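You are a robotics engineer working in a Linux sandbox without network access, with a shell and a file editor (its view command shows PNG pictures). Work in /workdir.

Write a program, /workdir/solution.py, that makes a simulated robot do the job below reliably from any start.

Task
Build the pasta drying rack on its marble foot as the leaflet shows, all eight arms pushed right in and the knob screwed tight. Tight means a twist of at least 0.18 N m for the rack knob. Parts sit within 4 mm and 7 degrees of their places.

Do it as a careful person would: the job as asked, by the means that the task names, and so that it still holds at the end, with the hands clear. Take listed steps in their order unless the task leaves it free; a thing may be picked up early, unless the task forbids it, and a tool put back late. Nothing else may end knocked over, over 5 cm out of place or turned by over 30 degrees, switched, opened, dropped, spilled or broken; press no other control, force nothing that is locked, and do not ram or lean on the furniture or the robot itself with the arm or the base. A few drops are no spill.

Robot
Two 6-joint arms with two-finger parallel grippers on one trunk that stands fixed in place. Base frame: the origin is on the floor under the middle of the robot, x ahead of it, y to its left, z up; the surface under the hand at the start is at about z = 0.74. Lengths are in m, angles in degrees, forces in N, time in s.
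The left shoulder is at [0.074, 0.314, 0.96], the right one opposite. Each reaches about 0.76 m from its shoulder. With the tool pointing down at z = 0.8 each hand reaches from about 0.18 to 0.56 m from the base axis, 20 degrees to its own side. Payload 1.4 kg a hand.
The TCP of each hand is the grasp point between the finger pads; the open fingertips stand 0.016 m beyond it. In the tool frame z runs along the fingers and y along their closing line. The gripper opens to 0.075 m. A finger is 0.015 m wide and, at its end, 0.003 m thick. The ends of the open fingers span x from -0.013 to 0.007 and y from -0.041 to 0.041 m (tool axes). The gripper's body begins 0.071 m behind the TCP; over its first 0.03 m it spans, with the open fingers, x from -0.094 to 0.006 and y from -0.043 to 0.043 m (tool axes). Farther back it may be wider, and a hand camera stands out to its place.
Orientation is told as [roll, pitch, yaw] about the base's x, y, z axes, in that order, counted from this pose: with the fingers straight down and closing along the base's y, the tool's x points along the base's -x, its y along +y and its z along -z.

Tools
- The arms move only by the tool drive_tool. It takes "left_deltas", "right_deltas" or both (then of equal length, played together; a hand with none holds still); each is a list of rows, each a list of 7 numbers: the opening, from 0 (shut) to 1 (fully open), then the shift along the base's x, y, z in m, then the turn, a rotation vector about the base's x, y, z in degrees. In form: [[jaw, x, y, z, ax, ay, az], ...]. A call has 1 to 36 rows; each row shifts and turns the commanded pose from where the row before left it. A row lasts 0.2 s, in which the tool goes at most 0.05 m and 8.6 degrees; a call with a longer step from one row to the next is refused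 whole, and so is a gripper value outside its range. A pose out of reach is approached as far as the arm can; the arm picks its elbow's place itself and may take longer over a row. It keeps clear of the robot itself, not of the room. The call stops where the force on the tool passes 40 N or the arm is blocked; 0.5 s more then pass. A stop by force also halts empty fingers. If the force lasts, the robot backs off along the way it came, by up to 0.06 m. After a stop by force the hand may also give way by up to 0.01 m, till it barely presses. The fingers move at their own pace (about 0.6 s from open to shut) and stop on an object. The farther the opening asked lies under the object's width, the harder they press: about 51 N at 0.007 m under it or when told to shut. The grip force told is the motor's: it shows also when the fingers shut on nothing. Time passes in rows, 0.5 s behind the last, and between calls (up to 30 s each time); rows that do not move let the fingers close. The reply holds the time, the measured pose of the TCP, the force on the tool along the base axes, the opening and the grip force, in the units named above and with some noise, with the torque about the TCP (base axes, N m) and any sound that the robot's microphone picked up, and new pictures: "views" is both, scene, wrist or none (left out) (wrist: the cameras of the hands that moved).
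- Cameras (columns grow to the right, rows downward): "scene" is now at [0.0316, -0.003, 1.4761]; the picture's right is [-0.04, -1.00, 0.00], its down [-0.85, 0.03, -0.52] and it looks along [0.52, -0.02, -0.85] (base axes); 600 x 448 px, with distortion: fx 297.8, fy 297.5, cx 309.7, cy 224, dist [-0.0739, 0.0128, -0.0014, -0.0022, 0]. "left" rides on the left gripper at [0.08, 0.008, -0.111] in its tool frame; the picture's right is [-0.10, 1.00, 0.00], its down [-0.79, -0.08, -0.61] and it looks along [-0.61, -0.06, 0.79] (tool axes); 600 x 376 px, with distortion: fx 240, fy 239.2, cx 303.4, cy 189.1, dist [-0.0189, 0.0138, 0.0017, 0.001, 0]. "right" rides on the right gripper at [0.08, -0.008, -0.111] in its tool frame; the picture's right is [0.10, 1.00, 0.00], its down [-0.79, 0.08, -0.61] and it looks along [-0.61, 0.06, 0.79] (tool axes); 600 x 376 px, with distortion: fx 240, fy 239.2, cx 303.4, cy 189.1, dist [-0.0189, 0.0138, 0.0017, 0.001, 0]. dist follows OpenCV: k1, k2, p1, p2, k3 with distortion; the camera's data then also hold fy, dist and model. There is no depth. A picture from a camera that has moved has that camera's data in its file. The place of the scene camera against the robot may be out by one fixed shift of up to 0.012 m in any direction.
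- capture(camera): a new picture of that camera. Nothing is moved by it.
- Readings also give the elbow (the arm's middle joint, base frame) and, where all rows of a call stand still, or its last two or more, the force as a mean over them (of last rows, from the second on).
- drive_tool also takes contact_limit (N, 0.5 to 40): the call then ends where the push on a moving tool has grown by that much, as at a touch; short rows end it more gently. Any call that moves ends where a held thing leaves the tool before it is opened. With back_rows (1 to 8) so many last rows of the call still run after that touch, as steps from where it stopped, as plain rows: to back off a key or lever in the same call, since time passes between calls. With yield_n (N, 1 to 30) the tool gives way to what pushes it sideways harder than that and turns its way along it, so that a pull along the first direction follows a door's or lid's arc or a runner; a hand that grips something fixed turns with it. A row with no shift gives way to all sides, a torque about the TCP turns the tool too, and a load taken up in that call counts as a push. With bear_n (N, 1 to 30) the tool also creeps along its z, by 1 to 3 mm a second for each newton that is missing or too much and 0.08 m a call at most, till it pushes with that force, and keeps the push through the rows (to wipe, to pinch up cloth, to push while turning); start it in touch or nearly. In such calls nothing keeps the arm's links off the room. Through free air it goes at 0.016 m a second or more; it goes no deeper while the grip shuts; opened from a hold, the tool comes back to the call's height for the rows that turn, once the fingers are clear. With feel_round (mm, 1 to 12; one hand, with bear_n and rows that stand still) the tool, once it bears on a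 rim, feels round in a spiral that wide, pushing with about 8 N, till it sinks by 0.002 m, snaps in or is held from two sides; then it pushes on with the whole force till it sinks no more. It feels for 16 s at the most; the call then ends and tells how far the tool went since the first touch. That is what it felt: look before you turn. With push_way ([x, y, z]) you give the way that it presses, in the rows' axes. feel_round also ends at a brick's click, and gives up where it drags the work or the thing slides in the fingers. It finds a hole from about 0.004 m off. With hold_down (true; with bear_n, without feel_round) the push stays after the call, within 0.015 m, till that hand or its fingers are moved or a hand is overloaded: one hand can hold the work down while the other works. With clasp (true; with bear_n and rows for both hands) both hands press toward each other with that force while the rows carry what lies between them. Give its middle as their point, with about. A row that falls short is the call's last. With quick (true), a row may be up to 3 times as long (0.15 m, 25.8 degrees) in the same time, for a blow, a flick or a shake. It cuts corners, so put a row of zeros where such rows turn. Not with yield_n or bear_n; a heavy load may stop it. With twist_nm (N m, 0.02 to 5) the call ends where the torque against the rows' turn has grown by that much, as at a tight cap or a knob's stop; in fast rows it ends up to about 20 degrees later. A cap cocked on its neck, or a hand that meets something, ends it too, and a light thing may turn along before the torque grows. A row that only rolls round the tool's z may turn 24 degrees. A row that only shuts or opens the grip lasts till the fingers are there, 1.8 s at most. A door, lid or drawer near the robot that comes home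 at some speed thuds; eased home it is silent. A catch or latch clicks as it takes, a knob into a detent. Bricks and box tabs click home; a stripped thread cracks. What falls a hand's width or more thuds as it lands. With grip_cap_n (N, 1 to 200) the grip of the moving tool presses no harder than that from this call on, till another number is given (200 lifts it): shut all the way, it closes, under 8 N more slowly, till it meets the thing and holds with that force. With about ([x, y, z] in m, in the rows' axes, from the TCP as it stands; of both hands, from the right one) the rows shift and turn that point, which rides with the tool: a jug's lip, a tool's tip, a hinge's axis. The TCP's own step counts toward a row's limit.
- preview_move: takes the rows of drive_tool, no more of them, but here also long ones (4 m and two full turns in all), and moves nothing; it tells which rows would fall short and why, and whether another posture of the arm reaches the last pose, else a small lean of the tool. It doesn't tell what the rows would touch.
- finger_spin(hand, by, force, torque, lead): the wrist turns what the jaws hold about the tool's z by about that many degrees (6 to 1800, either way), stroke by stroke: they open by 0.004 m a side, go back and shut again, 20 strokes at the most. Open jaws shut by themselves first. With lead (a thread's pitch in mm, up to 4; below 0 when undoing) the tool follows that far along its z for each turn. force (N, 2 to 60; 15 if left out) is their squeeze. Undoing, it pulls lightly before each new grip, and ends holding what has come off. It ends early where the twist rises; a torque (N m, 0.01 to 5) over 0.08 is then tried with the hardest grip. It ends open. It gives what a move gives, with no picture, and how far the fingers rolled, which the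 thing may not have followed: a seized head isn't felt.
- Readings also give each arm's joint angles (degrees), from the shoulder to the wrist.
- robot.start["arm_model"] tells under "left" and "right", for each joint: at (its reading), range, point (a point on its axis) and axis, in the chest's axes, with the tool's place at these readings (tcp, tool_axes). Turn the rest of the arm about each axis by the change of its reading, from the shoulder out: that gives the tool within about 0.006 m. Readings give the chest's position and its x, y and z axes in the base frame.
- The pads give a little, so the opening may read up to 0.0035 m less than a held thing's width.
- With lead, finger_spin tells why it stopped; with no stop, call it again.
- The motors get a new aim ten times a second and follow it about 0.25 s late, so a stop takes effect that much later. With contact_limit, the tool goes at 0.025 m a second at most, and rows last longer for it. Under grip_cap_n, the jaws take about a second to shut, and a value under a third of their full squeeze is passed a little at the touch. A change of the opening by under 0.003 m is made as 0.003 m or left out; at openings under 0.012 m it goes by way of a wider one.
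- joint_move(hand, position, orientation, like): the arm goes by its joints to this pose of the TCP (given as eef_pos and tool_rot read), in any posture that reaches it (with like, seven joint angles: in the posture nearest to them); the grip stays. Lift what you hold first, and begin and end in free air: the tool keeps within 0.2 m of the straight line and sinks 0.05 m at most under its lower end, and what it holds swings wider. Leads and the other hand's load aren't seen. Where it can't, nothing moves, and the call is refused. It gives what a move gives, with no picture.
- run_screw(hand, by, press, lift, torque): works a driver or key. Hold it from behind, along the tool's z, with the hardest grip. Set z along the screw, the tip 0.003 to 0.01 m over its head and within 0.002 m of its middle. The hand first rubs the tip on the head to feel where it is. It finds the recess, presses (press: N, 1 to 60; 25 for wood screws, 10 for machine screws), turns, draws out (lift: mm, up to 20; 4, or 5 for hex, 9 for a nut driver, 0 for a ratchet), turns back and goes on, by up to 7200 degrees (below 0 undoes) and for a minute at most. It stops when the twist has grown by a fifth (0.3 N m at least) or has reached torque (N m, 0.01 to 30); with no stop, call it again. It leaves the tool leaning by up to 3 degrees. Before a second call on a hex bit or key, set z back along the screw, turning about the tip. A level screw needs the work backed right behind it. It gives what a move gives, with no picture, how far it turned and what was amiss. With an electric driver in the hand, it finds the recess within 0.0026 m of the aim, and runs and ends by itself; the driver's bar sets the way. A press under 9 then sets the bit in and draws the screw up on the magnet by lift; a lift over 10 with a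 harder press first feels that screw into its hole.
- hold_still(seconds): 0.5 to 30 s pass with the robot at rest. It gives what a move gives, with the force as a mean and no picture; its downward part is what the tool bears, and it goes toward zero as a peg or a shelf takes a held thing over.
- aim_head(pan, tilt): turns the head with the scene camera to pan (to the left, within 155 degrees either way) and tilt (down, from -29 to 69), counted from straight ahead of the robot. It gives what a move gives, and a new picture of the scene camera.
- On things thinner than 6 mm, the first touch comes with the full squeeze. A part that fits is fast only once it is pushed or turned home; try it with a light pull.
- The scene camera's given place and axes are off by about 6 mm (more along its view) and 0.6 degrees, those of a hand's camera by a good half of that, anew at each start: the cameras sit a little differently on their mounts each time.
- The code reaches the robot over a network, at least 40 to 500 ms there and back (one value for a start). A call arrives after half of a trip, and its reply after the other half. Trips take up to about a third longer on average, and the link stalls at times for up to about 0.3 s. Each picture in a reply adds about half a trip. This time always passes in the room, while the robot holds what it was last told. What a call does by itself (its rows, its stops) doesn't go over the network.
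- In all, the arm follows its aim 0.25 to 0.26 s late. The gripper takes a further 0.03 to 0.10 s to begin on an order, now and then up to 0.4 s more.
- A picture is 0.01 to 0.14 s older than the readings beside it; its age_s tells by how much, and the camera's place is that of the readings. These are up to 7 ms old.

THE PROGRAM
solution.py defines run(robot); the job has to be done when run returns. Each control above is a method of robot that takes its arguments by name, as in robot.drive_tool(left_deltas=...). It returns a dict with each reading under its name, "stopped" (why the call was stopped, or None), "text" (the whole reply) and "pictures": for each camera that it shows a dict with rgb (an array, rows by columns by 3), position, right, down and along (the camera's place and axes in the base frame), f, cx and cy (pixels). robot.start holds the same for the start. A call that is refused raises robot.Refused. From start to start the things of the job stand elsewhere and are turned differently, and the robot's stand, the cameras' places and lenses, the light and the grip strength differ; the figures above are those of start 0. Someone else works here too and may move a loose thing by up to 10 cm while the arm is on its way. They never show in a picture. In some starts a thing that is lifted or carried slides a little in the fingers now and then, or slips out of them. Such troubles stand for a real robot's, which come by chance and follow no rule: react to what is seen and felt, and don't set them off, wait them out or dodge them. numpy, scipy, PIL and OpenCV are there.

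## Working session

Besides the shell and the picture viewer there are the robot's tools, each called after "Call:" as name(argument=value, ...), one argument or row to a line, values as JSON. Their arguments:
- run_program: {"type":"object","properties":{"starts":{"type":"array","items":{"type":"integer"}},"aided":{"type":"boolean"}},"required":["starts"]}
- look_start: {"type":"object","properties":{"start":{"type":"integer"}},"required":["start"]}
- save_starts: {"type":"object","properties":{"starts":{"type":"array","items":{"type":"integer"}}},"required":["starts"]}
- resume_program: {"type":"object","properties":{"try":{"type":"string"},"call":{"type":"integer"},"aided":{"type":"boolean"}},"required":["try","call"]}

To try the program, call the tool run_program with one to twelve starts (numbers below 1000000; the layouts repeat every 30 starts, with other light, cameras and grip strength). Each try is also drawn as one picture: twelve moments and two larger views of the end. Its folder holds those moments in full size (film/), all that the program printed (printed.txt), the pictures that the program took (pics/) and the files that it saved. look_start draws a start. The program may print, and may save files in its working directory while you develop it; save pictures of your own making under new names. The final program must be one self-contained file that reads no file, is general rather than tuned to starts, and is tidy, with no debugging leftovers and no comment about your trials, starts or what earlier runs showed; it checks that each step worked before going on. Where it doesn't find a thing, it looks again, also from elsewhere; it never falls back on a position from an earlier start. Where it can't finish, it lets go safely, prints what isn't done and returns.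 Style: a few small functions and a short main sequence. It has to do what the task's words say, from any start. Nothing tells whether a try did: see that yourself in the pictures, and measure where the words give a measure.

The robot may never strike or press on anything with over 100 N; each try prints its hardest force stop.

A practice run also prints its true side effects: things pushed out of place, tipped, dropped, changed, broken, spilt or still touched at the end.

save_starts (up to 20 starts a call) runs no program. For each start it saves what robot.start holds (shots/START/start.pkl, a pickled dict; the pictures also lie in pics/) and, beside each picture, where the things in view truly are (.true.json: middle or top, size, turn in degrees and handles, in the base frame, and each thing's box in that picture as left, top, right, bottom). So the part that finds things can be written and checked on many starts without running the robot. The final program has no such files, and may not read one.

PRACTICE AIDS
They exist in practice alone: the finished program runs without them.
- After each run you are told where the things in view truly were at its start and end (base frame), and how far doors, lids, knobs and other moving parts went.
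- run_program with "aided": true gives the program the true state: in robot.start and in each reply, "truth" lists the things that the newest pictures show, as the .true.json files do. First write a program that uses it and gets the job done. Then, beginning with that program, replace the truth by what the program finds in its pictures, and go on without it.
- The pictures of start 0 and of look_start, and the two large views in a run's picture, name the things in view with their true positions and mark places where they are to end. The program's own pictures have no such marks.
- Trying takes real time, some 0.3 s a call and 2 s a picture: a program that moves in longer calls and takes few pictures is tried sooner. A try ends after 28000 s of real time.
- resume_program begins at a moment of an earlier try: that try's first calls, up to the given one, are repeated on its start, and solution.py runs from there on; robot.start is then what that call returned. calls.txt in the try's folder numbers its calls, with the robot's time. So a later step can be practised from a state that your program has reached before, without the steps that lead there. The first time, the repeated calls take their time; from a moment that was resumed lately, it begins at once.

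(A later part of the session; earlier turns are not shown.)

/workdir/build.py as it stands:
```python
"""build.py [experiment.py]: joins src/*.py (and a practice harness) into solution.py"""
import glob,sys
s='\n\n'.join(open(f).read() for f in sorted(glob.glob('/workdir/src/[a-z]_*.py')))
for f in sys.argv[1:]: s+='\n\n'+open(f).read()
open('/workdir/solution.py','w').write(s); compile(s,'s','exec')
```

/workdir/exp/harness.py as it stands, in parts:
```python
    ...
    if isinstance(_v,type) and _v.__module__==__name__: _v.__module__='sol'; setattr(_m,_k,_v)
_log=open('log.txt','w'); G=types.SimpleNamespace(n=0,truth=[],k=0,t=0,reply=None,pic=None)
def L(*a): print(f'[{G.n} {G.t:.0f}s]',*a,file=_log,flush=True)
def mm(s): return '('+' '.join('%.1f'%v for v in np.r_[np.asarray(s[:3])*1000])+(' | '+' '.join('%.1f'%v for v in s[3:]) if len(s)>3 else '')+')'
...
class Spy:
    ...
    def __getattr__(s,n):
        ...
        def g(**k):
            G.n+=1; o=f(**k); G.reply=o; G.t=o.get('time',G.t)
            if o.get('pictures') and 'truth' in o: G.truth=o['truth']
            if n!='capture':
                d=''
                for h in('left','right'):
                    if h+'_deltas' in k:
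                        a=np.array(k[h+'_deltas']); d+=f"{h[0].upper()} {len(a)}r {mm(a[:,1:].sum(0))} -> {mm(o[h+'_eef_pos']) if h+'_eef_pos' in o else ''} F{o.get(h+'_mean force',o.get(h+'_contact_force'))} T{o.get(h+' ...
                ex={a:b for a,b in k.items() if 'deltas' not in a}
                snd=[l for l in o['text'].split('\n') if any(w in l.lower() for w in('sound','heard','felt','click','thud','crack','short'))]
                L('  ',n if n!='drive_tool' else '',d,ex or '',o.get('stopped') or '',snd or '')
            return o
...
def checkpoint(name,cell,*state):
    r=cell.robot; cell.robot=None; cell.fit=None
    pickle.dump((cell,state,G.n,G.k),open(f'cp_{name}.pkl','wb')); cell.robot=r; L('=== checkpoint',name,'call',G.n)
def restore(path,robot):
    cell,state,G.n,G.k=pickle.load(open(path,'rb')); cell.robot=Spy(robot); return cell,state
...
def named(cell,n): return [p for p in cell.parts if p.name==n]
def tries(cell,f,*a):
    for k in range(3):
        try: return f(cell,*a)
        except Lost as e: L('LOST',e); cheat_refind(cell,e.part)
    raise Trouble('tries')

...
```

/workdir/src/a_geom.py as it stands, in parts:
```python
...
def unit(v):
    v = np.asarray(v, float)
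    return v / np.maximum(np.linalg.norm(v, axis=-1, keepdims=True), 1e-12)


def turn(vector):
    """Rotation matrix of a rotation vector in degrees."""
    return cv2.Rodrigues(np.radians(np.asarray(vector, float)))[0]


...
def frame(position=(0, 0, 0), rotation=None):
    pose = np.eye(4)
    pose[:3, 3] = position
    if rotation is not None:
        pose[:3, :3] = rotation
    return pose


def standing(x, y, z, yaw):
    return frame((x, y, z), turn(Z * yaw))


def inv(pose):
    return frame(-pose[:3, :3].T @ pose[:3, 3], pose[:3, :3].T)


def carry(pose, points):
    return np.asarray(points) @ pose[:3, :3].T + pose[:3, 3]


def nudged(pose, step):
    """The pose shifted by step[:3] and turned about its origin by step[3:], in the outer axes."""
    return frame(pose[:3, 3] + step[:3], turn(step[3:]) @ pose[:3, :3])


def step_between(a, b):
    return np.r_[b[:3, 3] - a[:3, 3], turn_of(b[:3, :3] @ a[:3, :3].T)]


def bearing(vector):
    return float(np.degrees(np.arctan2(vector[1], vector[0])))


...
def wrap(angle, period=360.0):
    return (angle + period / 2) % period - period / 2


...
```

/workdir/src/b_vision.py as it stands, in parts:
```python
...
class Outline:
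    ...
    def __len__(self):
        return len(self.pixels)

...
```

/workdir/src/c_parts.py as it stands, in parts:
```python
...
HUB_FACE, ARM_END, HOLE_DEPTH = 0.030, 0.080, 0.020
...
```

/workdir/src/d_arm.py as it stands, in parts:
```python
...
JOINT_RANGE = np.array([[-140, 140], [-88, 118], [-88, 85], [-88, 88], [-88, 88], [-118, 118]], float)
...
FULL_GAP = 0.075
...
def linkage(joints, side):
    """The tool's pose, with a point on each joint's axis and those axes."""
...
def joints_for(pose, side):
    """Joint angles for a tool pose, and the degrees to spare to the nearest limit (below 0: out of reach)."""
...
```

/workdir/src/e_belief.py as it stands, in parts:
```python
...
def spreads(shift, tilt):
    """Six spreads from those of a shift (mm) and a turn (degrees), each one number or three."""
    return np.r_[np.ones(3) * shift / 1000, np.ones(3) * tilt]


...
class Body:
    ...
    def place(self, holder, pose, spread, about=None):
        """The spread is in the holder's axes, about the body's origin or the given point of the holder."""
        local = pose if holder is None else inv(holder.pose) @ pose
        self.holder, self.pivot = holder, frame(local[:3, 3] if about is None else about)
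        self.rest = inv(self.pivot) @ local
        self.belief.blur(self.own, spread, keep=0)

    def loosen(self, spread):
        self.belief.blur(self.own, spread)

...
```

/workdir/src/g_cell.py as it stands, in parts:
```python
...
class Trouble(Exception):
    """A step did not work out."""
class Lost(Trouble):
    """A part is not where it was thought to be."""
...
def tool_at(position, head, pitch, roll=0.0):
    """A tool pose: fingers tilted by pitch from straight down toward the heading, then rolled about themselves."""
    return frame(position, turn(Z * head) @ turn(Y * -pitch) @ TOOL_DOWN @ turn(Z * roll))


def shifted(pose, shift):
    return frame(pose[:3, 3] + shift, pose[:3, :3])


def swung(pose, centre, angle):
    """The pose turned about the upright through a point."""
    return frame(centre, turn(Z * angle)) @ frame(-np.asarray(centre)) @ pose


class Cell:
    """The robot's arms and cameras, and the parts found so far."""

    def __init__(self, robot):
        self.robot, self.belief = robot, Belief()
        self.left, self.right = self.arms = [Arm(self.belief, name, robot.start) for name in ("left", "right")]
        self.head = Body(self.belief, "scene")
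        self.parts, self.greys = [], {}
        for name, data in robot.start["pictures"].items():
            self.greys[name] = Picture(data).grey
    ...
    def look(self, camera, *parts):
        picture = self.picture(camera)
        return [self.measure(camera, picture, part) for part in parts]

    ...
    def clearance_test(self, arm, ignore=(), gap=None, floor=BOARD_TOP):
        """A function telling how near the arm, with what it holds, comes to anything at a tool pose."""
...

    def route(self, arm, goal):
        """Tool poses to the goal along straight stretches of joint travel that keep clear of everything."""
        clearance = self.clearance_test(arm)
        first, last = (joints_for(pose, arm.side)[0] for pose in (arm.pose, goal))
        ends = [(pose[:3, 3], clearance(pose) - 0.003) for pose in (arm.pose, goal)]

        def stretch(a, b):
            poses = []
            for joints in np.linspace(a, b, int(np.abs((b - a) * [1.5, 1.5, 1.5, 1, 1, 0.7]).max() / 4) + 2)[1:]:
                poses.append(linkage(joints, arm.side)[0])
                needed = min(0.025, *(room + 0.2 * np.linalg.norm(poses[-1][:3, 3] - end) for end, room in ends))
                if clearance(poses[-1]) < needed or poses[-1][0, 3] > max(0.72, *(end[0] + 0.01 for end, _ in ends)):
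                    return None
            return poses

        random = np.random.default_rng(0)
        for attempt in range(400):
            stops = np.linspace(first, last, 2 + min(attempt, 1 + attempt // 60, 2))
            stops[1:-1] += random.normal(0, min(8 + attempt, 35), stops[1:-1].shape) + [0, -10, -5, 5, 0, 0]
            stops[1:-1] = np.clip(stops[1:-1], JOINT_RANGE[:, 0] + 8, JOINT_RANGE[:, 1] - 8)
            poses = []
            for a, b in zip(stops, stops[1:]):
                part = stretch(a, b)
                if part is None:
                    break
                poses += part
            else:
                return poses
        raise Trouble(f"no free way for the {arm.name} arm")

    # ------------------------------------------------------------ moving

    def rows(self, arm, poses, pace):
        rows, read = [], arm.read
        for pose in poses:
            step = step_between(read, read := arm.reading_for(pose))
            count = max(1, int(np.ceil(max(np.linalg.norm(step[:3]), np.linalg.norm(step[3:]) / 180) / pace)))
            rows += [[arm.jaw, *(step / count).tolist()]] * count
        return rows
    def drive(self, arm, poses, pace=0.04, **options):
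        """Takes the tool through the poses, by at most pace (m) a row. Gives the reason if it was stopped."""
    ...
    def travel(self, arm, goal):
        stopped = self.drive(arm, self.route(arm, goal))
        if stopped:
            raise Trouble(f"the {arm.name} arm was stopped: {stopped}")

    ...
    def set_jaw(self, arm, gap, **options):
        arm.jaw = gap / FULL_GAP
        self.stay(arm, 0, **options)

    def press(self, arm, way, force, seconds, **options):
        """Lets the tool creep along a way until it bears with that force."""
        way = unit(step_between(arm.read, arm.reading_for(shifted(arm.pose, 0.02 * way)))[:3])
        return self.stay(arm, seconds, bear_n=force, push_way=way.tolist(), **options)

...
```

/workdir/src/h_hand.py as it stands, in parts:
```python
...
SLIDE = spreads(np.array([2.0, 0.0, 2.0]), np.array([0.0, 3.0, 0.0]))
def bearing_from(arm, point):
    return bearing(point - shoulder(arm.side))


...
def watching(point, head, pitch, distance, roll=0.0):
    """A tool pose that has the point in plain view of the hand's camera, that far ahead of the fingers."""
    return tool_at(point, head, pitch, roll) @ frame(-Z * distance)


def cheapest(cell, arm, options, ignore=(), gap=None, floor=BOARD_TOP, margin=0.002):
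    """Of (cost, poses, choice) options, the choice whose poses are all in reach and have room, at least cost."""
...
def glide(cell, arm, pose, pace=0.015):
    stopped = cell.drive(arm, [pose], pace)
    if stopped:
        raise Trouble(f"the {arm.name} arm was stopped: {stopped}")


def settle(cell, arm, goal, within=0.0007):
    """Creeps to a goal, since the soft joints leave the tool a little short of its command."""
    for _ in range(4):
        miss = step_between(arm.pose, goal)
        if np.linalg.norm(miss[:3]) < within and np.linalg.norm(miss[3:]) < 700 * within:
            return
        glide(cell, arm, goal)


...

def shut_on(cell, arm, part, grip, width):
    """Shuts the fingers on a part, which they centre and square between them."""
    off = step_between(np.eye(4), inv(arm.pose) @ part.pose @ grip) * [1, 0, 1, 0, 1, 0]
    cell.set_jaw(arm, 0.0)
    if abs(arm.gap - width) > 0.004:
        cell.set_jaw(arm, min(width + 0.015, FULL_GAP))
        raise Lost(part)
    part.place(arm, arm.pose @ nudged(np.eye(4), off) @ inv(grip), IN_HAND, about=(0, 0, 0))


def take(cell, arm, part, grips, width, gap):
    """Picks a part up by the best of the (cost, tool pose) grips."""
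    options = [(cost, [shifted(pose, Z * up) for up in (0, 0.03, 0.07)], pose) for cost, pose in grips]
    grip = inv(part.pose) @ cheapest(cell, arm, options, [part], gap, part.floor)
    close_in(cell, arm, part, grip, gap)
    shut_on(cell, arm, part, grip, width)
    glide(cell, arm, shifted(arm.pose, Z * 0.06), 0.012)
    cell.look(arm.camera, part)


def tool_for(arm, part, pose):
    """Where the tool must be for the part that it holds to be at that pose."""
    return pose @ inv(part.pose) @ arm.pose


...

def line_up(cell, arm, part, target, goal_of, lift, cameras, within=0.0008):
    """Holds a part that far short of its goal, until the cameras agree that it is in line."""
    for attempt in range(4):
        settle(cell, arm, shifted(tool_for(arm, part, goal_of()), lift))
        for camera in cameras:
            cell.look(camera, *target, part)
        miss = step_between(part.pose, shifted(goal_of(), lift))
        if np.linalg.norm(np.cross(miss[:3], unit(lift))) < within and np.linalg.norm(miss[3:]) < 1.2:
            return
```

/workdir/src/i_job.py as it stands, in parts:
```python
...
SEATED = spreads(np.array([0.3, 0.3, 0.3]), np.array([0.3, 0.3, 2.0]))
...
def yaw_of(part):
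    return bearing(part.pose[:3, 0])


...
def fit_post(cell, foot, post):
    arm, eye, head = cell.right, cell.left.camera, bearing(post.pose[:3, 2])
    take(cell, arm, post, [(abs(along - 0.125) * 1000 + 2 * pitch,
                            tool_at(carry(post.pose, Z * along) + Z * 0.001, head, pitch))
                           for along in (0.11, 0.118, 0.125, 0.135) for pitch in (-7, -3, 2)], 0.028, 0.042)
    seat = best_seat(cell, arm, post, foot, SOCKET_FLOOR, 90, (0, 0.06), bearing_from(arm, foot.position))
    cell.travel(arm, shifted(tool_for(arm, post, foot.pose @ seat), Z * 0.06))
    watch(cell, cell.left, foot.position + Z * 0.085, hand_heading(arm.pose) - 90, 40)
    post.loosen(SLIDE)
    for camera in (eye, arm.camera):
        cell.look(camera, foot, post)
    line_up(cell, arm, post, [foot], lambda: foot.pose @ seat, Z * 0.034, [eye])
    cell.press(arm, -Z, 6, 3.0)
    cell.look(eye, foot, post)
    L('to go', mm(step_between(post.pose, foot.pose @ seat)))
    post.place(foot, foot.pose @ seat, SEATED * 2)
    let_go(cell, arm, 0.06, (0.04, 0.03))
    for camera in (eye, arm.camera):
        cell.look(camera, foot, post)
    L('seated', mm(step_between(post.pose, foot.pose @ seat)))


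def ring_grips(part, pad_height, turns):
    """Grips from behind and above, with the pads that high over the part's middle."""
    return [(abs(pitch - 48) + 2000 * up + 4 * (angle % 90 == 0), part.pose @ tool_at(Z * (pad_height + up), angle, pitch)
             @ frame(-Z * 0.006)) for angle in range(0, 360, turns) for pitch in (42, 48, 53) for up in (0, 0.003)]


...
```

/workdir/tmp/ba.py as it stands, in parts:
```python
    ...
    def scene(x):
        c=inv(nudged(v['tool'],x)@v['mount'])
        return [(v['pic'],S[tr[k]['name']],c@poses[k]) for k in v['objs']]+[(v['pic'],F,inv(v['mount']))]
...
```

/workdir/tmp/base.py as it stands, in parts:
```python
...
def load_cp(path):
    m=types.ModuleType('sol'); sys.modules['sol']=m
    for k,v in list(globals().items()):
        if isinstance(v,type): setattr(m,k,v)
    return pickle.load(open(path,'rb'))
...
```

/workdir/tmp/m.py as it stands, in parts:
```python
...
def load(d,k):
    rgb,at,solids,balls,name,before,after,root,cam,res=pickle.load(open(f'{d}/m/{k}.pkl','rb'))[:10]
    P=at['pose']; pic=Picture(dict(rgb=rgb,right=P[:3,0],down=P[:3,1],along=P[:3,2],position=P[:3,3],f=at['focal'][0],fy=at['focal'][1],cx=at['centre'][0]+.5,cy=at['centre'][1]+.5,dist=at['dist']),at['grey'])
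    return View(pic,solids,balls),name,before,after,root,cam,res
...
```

```bash
cd /workdir; python3 - <<'E'
import glob,json,numpy as np
R=[]
for f in sorted(glob.glob('shots/*/pics/*scene.true.json')):
    d=json.load(open(f)); d=d if isinstance(d,list) else d.get('things',d)
    for t in d:
        if t['name']=='leaflet': R.append(t['centre']+[t['yaw']]+t['size'])
R=np.array(R); print(len(R),R.min(0),R.max(0)); print(set(t['name'] for f in glob.glob('shots/*/pics/*.true.json') for t in json.load(open(f))))
s=open('src/g_cell.py').read()
a=s.index('    def route('); b=s.index('    # ------------------------------------------------------------ moving')
s=s[:a]+'''    def route(self, arm, goal):
        """Tool poses to the goal along straight stretches of joint travel that keep clear of everything."""
        clearance = self.clearance_test(arm)
        ends = [(pose[:3, 3], clearance(pose) - 0.003) for pose in (arm.pose, goal)]
        farthest = max(0.72, arm.pose[0, 3] + 0.02, goal[0, 3] + 0.02)

        def stretch(a, b):
            return (linkage(joints, arm.side)[0] for joints in np.linspace(a, b, int(span([a, b]) / 4) + 2)[1:])

        def free(a, b):
            return all(pose[0, 3] < farthest and clearance(pose) > min(
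                0.022, *(room + 0.15 * np.linalg.norm(pose[:3, 3] - end) for end, room in ends))
                for pose in stretch(a, b))

        stops = short_way(*(joints_for(pose, arm.side)[0] for pose in (arm.pose, goal)), free)
        if stops is None:
            raise Trouble(f"no free way for the {arm.name} arm")
        return [pose for a, b in zip(stops, stops[1:]) for pose in stretch(a, b)]

'''+s[b:]
s=s.replace('''class Cell:
''','''def span(stops):
    """The length of a way through these postures, in degrees."""
    return np.abs(np.diff(stops, axis=0) * [1.5, 1.5, 1.5, 1, 1, 0.7]).max(1, initial=0).sum()


def short_way(first, last, free):
    """Postures that lead from the first to the last by free stretches, found by growing ways from both ends."""
    if free(first, last):
        return [first, last]
    random, trees, found = np.random.default_rng(0), ([[first]], [[last]]), []
    for attempt in range(700):
        stop = first + (last - first) * random.random() + random.normal(0, min(6 + attempt / 8, 30), 6)
        stop, links = np.clip(stop, JOINT_RANGE[:, 0] + 6, JOINT_RANGE[:, 1] - 6), []
        for ways in trees:
            way = min(ways, key=lambda way: span(way) + 1.5 * span([way[-1], stop]))
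            if free(way[-1], stop):
                links.append(way + [stop])
                ways.append(links[-1])
        if len(links) == 2:
            found.append(links[0] + links[1][-2::-1])
            if len(found) >= 8 or attempt > 200:
                break
    return min(found, key=span, default=None)


class Cell:
''')
open('src/g_cell.py','w').write(s)

s=open('src/h_hand.py').read()
a=s.index('def settle('); b=s.index('def shut_on')
s=s[:a]+'''def settle(cell, arm, goal, within=0.001):
    """Creeps to a goal, since the soft joints leave the tool a little off its command."""
    for share in (1.0, 0.7, 0.5, 0.5):
        miss = step_between(arm.pose, goal)
        if np.linalg.norm(miss[:3]) < within and np.linalg.norm(miss[3:]) < 700 * within:
            return
        glide(cell, arm, nudged(arm.pose, share * miss))


def behind(pose, distance):
    return pose @ frame(-Z * distance)


def close_in(cell, arm, part, grip, gap):
    """Brings the open fingers around a part, looking on the way."""
    arm.jaw = gap / FULL_GAP
    cell.travel(arm, behind(part.pose @ grip, 0.08))
    for distance in (0.04, 0.003):
        if not cell.look(arm.camera, part)[0]:
            raise Lost(part)
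        glide(cell, arm, behind(part.pose @ grip, distance))
    settle(cell, arm, part.pose @ grip, 0.0015)


'''+s[b:]
s=s.replace("[shifted(pose, Z * up) for up in (0, 0.03, 0.07)]","[behind(pose, back) for back in (0, 0.03, 0.08)]")
s=s.replace("    glide(cell, arm, shifted(arm.pose, Z * 0.06), 0.012)\n","    cell.drive(arm, [shifted(arm.pose, Z * 0.025), behind(shifted(arm.pose, Z * 0.04), 0.03)], 0.012)\n")
s=s.replace("return tool_at(point, head, pitch, roll) @ frame(-Z * distance)","return behind(tool_at(point, head, pitch, roll), distance)")
a=s.index('def line_up(')
s=s[:a]+'''def line_up(cell, arm, part, target, goal_of, lift, cameras, within=0.001):
    """Holds a part that far short of its goal, until the cameras agree that it is in line."""
    for attempt in range(4):
        settle(cell, arm, shifted(tool_for(arm, part, goal_of()), lift), within)
        for camera in cameras:
            cell.look(camera, *target, part)
        miss = step_between(part.pose, shifted(goal_of(), lift))
        L('line up', mm(miss))
        if np.linalg.norm(np.cross(miss[:3], unit(lift))) < within and np.linalg.norm(miss[3:]) < 1.2:
            return
'''
open('src/h_hand.py','w').write(s)

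s=open('src/i_job.py').read()
s=s.replace("    cell.press(arm, -Z, 6, 3.0)\n","    glide(cell, arm, shifted(tool_for(arm, post, foot.pose @ seat), Z * 0.02), 0.004)\n    post.loosen(SLIDE)\n")
s=s.replace("(0.04, 0.03))","(0.06, 0.03))")
s+='''

def turn_rack(cell, handle, height, width, hole):
    """Turns the rack by the flats of a part till a hole's outward way is as asked, and keeps hold of it."""


def holes_of(hub):
    skew = 45 if hub.name == "dark hub" else 0
    return [standing(0, 0, 0, skew + 90 * k) @ frame(X * (HUB_FACE + ARM_END - HOLE_DEPTH), turn(Z * 180))
            for k in range(4)]


def take_dowel(cell, dowel):
    arm, grips = cell.left, []
    for tip in (dowel.pose[:3, 0], -dowel.pose[:3, 0]):
        for pitch in (38, 45, 50):
            for lean in range(-30, 31, 10):
                for up in (0, 0.002):
                    pose = frame(dowel.position - 0.025 * tip, turn(tip * lean)) @ tool_at(Z * up, bearing(tip), pitch)
                    grips.append((abs(pitch - 45) + abs(lean) / 2 + 2000 * up, behind(pose, 0.005)))
    take(cell, arm, dowel, grips, 0.012, 0.026)
    tip = dowel.pose[:3, 0] * np.sign(dowel.pose[:3, 0] @ arm.pose[:3, 2])
    up = unit(np.cross(tip, arm.pose[:3, 1]))
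    dowel.rest = dowel.rest @ frame(rotation=dowel.pose[:3, :3].T @ np.c_[tip, np.cross(up, tip), up])
'''
open('src/i_job.py','w').write(s)

s=open('exp/harness.py').read()
s=s.replace("            if n!='capture':\n","            if n!='capture':\n                pickle.dump((G.n,n,k,{a:b for a,b in o.items() if a not in('pictures','truth')}),_raw); _raw.flush()\n")
s=s.replace("_log=open('log.txt','w');","_log=open('log.txt','w'); _raw=open('raw.pkl','wb');")
s=s.replace("ex={a:b for a,b in k.items() if 'deltas' not in a}","ex={a:np.round(b,2).tolist() for a,b in k.items() if 'deltas' not in a}")
open('exp/harness.py','w').write(s)
E
cat > exp/e6.py <<'E'
LIMIT=900
def main(robot):
    cell,_=restore('/workdir/runs/014_start146/cp_light.pkl',robot)
    foot,post,hub=(named(cell,n)[0] for n in('marble foot','rack post','light hub')); R,Lf=cell.right,cell.left
    d=named(cell,'rack arm')[0]
    tries(cell,take_dowel,d)
    H=bearing_from(R,post.position)+45
    a=wrap(H-yaw_of(post)-45,90)+45; L('turn by',a)
    grip=inv(post.pose)@behind(tool_at(carry(post.pose,Z*0.245),H-a,50),0.003)
    close_in(cell,R,post,grip,0.04)
    cell.set_jaw(R,0)
    c=post.position; p0=R.pose
    cell.drive(R,[swung(p0,c,k) for k in np.linspace(0,a,int(a/6)+2)[1:]],0.034)
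    foot.place(None,swung(foot.pose,c,a),spreads(np.array([3,3,.5]),np.array([.5,.5,4]))); post.loosen(SEATED); hub.loosen(SEATED)
    cell.look(R.camera,post,hub,foot)
    seat=min(holes_of(hub),key=lambda s:abs(wrap(bearing((hub.pose@s)[:3,0])-(H-90))))
    way=lambda:(hub.pose@seat)[:3,0]
    cell.travel(Lf,shifted(tool_for(Lf,d,hub.pose@seat),-way()*0.05+Z*0.04))
    d.loosen(SLIDE); cell.look(Lf.camera,post,hub,foot,d); cell.look(R.camera,post,hub,d)
    line_up(cell,Lf,d,[post,hub],lambda:hub.pose@seat,-way()*0.025,[Lf.camera,R.camera])
    checkpoint('aim',cell,seat)
    for k in range(8):
        cell.drive(Lf,[shifted(Lf.pose,way()*0.005)],0.002)
        d.loosen(SLIDE/2); foot.loosen(spreads(.5,.3))
        cell.look(R.camera,hub,d)
        L('to go',mm(np.r_[(hub.pose@seat)[:3,:3].T@step_between(d.pose,hub.pose@seat)[:3],step_between(d.pose,hub.pose@seat)[3:]]))
    cell.look(Lf.camera,post,hub,d)
E
python3 build.py exp/harness.py exp/e6.py
```

```text
Traceback (most recent call last):
  File "<stdin>", line 7, in <module>
    return umr_minimum(a, axis, None, out, keepdims, initial, where)
ValueError: zero-size array to reduction operation minimum which has no identity
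```

Call:
resume_program(
  try="014_start146",
  call=114,
  aided=true,
)

```text
start 146: the program ran to its end; ended at 251 s after 0 calls; force stops 0; side effects: none; picture: runs/015_start146/film.png
truly, at the start (base frame, m): marble foot middle [0.551, -0.082, 0.766], turned -103.0 degrees; rack post middle [0.452, -0.373, 0.772], turned -93.0 degrees; light hub middle [0.582, -0.46, 0.763], turned -93.0 degrees; rack arm middle [0.326, 0.23, 0.764], turned -90.0 degrees; rack arm middle [0.362, 0.23, 0.764], turned -90.0 degrees; rack arm middle [0.402, 0.23, 0.764], turned -90.0 degrees; rack arm middle [0.44, 0.23, 0.764], turned -90.0 degrees; dark hub middle [0.479, -0.519, 0.763], turned -93.0 degrees; rack arm middle [0.478, 0.23, 0.764], turned -90.0 degrees; rack arm middle [0.516, 0.23, 0.764], turned -90.0 degrees; rack arm middle [0.554, 0.231, 0.764], turned -90.0 degrees; rack arm middle [0.592, 0.231, 0.764], turned -90.0 degrees; wooden spacer middle [0.307, -0.292, 0.76], turned 154.0 degrees; wooden washer middle [0.405, -0.505, 0.76], turned 87.0 degrees; rack knob middle [0.345, -0.42, 0.763], turned -112.0 degrees; arm board middle [0.458, 0.23, 0.751], turned -90.0 degrees
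truly, at the end (base frame, m): marble foot middle [0.487, -0.09, 0.766], turned -67.0 degrees; rack post middle [0.487, -0.09, 0.906], turned -67.0 degrees; light hub middle [0.487, -0.091, 0.942], turned 23.0 degrees; rack arm middle [0.326, 0.23, 0.764], turned -90.0 degrees; rack arm middle [0.362, 0.23, 0.764], turned -90.0 degrees; rack arm middle [0.402, 0.23, 0.764], turned -90.0 degrees; rack arm middle [0.44, 0.23, 0.764], turned -90.0 degrees; dark hub middle [0.479, -0.52, 0.763], turned -93.0 degrees; rack arm middle [0.478, 0.23, 0.764], turned -90.0 degrees; rack arm middle [0.516, 0.23, 0.764], turned -90.0 degrees; rack arm middle [0.554, 0.231, 0.764], turned -90.0 degrees; rack arm middle [0.592, 0.231, 0.764], turned -90.0 degrees; wooden spacer middle [0.307, -0.292, 0.76], turned 154.0 degrees; wooden washer middle [0.405, -0.505, 0.76], turned 87.0 degrees; rack knob middle [0.345, -0.42, 0.763], turned -112.0 degrees; hub board middle [0.448, -0.448, 0.753], turned -93.0 degrees
EXC NameError("name 'take_dowel' is not defined")
```

```bash
cd /workdir; ls -t /tmp/bash_jobs.*/ | head -3; d=$(ls -td /tmp/bash_jobs.*/* | sed -n 2p); ls $d; ls shots/0 shots/0/pics; grep -l leaflet shots/*/*/*.true.json shots/*/*.true.json 2>/dev/null | wc -l
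```

```text
010a88362c7c
__pycache__
build.py
dev.py
exp
old
pics
runs
shots
solution.py
src
start0
tmp
shots/0:
pics
start.pkl

shots/0/pics:
000_left.json
000_left.png
000_left.true.json
000_right.json
000_right.png
000_right.true.json
000_scene.json
000_scene.png
000_scene.true.json
0
```

```bash
cd /workdir; python3 - <<'E'
s=open('src/g_cell.py').read()
a=s.index('    def route('); b=s.index('    # ------------------------------------------------------------ moving')
s=s[:a]+'''    def route(self, arm, goal):
        """Tool poses to the goal along straight stretches of joint travel that keep clear of everything."""
        clearance = self.clearance_test(arm)
        ends = [(pose[:3, 3], clearance(pose) - 0.003) for pose in (arm.pose, goal)]
        farthest = max(0.72, arm.pose[0, 3] + 0.02, goal[0, 3] + 0.02)

        def stretch(a, b):
            return (linkage(joints, arm.side)[0] for joints in np.linspace(a, b, int(span([a, b]) / 4) + 2)[1:])

        def free(a, b):
            return all(pose[0, 3] < farthest and clearance(pose) > min(
                0.022, *(room + 0.15 * np.linalg.norm(pose[:3, 3] - end) for end, room in ends))
                for pose in stretch(a, b))

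        stops = short_way(*(joints_for(pose, arm.side)[0] for pose in (arm.pose, goal)), free)
        if stops is None:
            raise Trouble(f"no free way for the {arm.name} arm")
        return [pose for a, b in zip(stops, stops[1:]) for pose in stretch(a, b)]

'''+s[b:]
s=s.replace('''class Cell:
''','''def span(stops):
    """The length of a way through these postures, in degrees."""
    return np.abs(np.diff(stops, axis=0) * [1.5, 1.5, 1.5, 1, 1, 0.7]).max(1, initial=0).sum()


def short_way(first, last, free):
    """Postures that lead from the first to the last by free stretches, found by growing ways from both ends."""
    if free(first, last):
        return [first, last]
    random, trees, found = np.random.default_rng(0), ([[first]], [[last]]), []
    for attempt in range(700):
        stop = first + (last - first) * random.random() + random.normal(0, min(6 + attempt / 8, 30), 6)
        stop, links = np.clip(stop, JOINT_RANGE[:, 0] + 6, JOINT_RANGE[:, 1] - 6), []
        for ways in trees:
            way = min(ways, key=lambda way: span(way) + 1.5 * span([way[-1], stop]))
            if free(way[-1], stop):
                links.append(way + [stop])
                ways.append(links[-1])
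        if len(links) == 2:
            found.append(links[0] + links[1][-2::-1])
            if len(found) >= 8 or attempt > 200:
                break
    return min(found, key=span, default=None)


class Cell:
''')
open('src/g_cell.py','w').write(s)

s=open('src/h_hand.py').read()
a=s.index('def settle('); b=s.index('def shut_on')
s=s[:a]+'''def settle(cell, arm, goal, within=0.001):
    """Creeps to a goal, since the soft joints leave the tool a little off its command."""
    for share in (1.0, 0.7, 0.5, 0.5):
        miss = step_between(arm.pose, goal)
        if np.linalg.norm(miss[:3]) < within and np.linalg.norm(miss[3:]) < 700 * within:
            return
        glide(cell, arm, nudged(arm.pose, share * miss))


def behind(pose, distance):
    return pose @ frame(-Z * distance)


def close_in(cell, arm, part, grip, gap):
    """Brings the open fingers around a part, looking on the way."""
    arm.jaw = gap / FULL_GAP
    cell.travel(arm, behind(part.pose @ grip, 0.08))
    for distance in (0.04, 0.003):
        if not cell.look(arm.camera, part)[0]:
            raise Lost(part)
        glide(cell, arm, behind(part.pose @ grip, distance))
    settle(cell, arm, part.pose @ grip, 0.0015)


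'''+s[b:]
s=s.replace("[shifted(pose, Z * up) for up in (0, 0.03, 0.07)]","[behind(pose, back) for back in (0, 0.03, 0.08)]")
s=s.replace("    glide(cell, arm, shifted(arm.pose, Z * 0.06), 0.012)\n","    cell.drive(arm, [shifted(arm.pose, Z * 0.025), behind(shifted(arm.pose, Z * 0.04), 0.03)], 0.012)\n")
s=s.replace("return tool_at(point, head, pitch, roll) @ frame(-Z * distance)","return behind(tool_at(point, head, pitch, roll), distance)")
a=s.index('def line_up(')
s=s[:a]+'''def line_up(cell, arm, part, target, goal_of, lift, cameras, within=0.001):
    """Holds a part that far short of its goal, until the cameras agree that it is in line."""
    for attempt in range(4):
        settle(cell, arm, shifted(tool_for(arm, part, goal_of()), lift), within)
        for camera in cameras:
            cell.look(camera, *target, part)
        miss = step_between(part.pose, shifted(goal_of(), lift))
        L('line up', mm(miss))
        if np.linalg.norm(np.cross(miss[:3], unit(lift))) < within and np.linalg.norm(miss[3:]) < 1.2:
            return
'''
open('src/h_hand.py','w').write(s)

s=open('src/i_job.py').read()
s=s.replace("    cell.press(arm, -Z, 6, 3.0)\n","    glide(cell, arm, shifted(tool_for(arm, post, foot.pose @ seat), Z * 0.02), 0.004)\n    post.loosen(SLIDE)\n")
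s=s.replace("(0.04, 0.03))","(0.06, 0.03))")
s+='''

def holes_of(hub):
    skew = 45 if hub.name == "dark hub" else 0
    return [standing(0, 0, 0, skew + 90 * k) @ frame(X * (HUB_FACE + ARM_END - HOLE_DEPTH), turn(Z * 180))
            for k in range(4)]


def take_dowel(cell, dowel):
    arm, grips = cell.left, []
    for tip in (dowel.pose[:3, 0], -dowel.pose[:3, 0]):
        for pitch in (38, 45, 50):
            for lean in range(-30, 31, 10):
                for up in (0, 0.002):
                    pose = frame(dowel.position - 0.025 * tip, turn(tip * lean)) @ tool_at(Z * up, bearing(tip), pitch)
                    grips.append((abs(pitch - 45) + abs(lean) / 2 + 2000 * up, behind(pose, 0.005)))
    take(cell, arm, dowel, grips, 0.012, 0.026)
    tip = dowel.pose[:3, 0] * np.sign(dowel.pose[:3, 0] @ arm.pose[:3, 2])
    up = unit(np.cross(tip, arm.pose[:3, 1]))
    dowel.rest = dowel.rest @ frame(rotation=dowel.pose[:3, :3].T @ np.c_[tip, np.cross(up, tip), up])
'''
open('src/i_job.py','w').write(s)

s=open('exp/harness.py').read()
s=s.replace("            if n!='capture':\n","            if n!='capture':\n                pickle.dump((G.n,n,k,{a:b for a,b in o.items() if a not in('pictures','truth')}),_raw); _raw.flush()\n")
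s=s.replace("_log=open('log.txt','w');","_log=open('log.txt','w'); _raw=open('raw.pkl','wb');")
s=s.replace("ex={a:b for a,b in k.items() if 'deltas' not in a}","ex={a:np.round(b,2).tolist() for a,b in k.items() if 'deltas' not in a}")
open('exp/harness.py','w').write(s)
E
cat > tmp/r1.py <<'E'
exec(open('/workdir/tmp/base.py').read())
for s in (147,149):
    cell=load_cp(f'runs/014_start{s}/cp_post.pkl')[0]; arm=cell.right; part=named(cell,'light hub')[0]
    options=[(c,[behind(p,u) for u in (0,.03,.08)],p) for c,p in ring_grips(part,0.005,45)]
    g=cheapest(cell,arm,options,[part],0.075,part.floor); goal=behind(g,.08)
    t=time.time(); r=cell.route(arm,goal); print(len(r),time.time()-t, np.array([p[:3,3] for p in r[::4]]).tolist().__len__(), np.array([p[:3,3] for p in r]).max(0))
E
python3 tmp/r1.py && python3 build.py exp/harness.py exp/e6.py
```

```text
46 1.4086403846740723 12 [ 0.67 -0.04  0.98]
42 1.3517329692840576 11 [ 0.65 -0.16  0.99]
```

Call:
resume_program(
  try="014_start146",
  call=114,
  aided=true,
)

```text
start 146: the program ran to its end; ended at 331 s after 57 calls; force stops 0; side effects: pasta post is still touched; pasta arm is still touched; picture: runs/016_start146/film.png
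truly, at the start (base frame, m): marble foot middle [0.551, -0.082, 0.766], turned -103.0 degrees; rack post middle [0.452, -0.373, 0.772], turned -93.0 degrees; light hub middle [0.582, -0.46, 0.763], turned -93.0 degrees; rack arm middle [0.326, 0.23, 0.764], turned -90.0 degrees; rack arm middle [0.362, 0.23, 0.764], turned -90.0 degrees; rack arm middle [0.402, 0.23, 0.764], turned -90.0 degrees; rack arm middle [0.44, 0.23, 0.764], turned -90.0 degrees; dark hub middle [0.479, -0.519, 0.763], turned -93.0 degrees; rack arm middle [0.478, 0.23, 0.764], turned -90.0 degrees; rack arm middle [0.516, 0.23, 0.764], turned -90.0 degrees; rack arm middle [0.554, 0.231, 0.764], turned -90.0 degrees; rack arm middle [0.592, 0.231, 0.764], turned -90.0 degrees; wooden spacer middle [0.307, -0.292, 0.76], turned 154.0 degrees; wooden washer middle [0.405, -0.505, 0.76], turned 87.0 degrees; rack knob middle [0.345, -0.42, 0.763], turned -112.0 degrees; arm board middle [0.458, 0.23, 0.751], turned -90.0 degrees
truly, at the end (base frame, m): marble foot middle [0.492, -0.096, 0.766], turned -27.0 degrees; rack post middle [0.492, -0.096, 0.906], turned -24.0 degrees; light hub middle [0.492, -0.097, 0.942], turned 66.0 degrees; rack arm middle [0.409, -0.059, 0.94], turned -25.0 degrees; rack arm middle [0.362, 0.23, 0.764], turned -90.0 degrees; rack arm middle [0.402, 0.23, 0.764], turned -90.0 degrees; rack arm middle [0.44, 0.23, 0.764], turned -90.0 degrees; dark hub middle [0.479, -0.52, 0.763], turned -93.0 degrees; rack arm middle [0.478, 0.23, 0.764], turned -90.0 degrees; rack arm middle [0.554, 0.231, 0.764], turned -90.0 degrees; rack arm middle [0.592, 0.231, 0.764], turned -90.0 degrees; wooden spacer middle [0.307, -0.292, 0.76], turned 154.0 degrees; wooden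 washer middle [0.405, -0.505, 0.76], turned 87.0 degrees; rack knob middle [0.345, -0.42, 0.763], turned -112.0 degrees; arm board middle [0.458, 0.23, 0.751], turned -90.0 degrees; leaflet middle [0.869, 0.035, 0.873], turned -82.0 degrees
```

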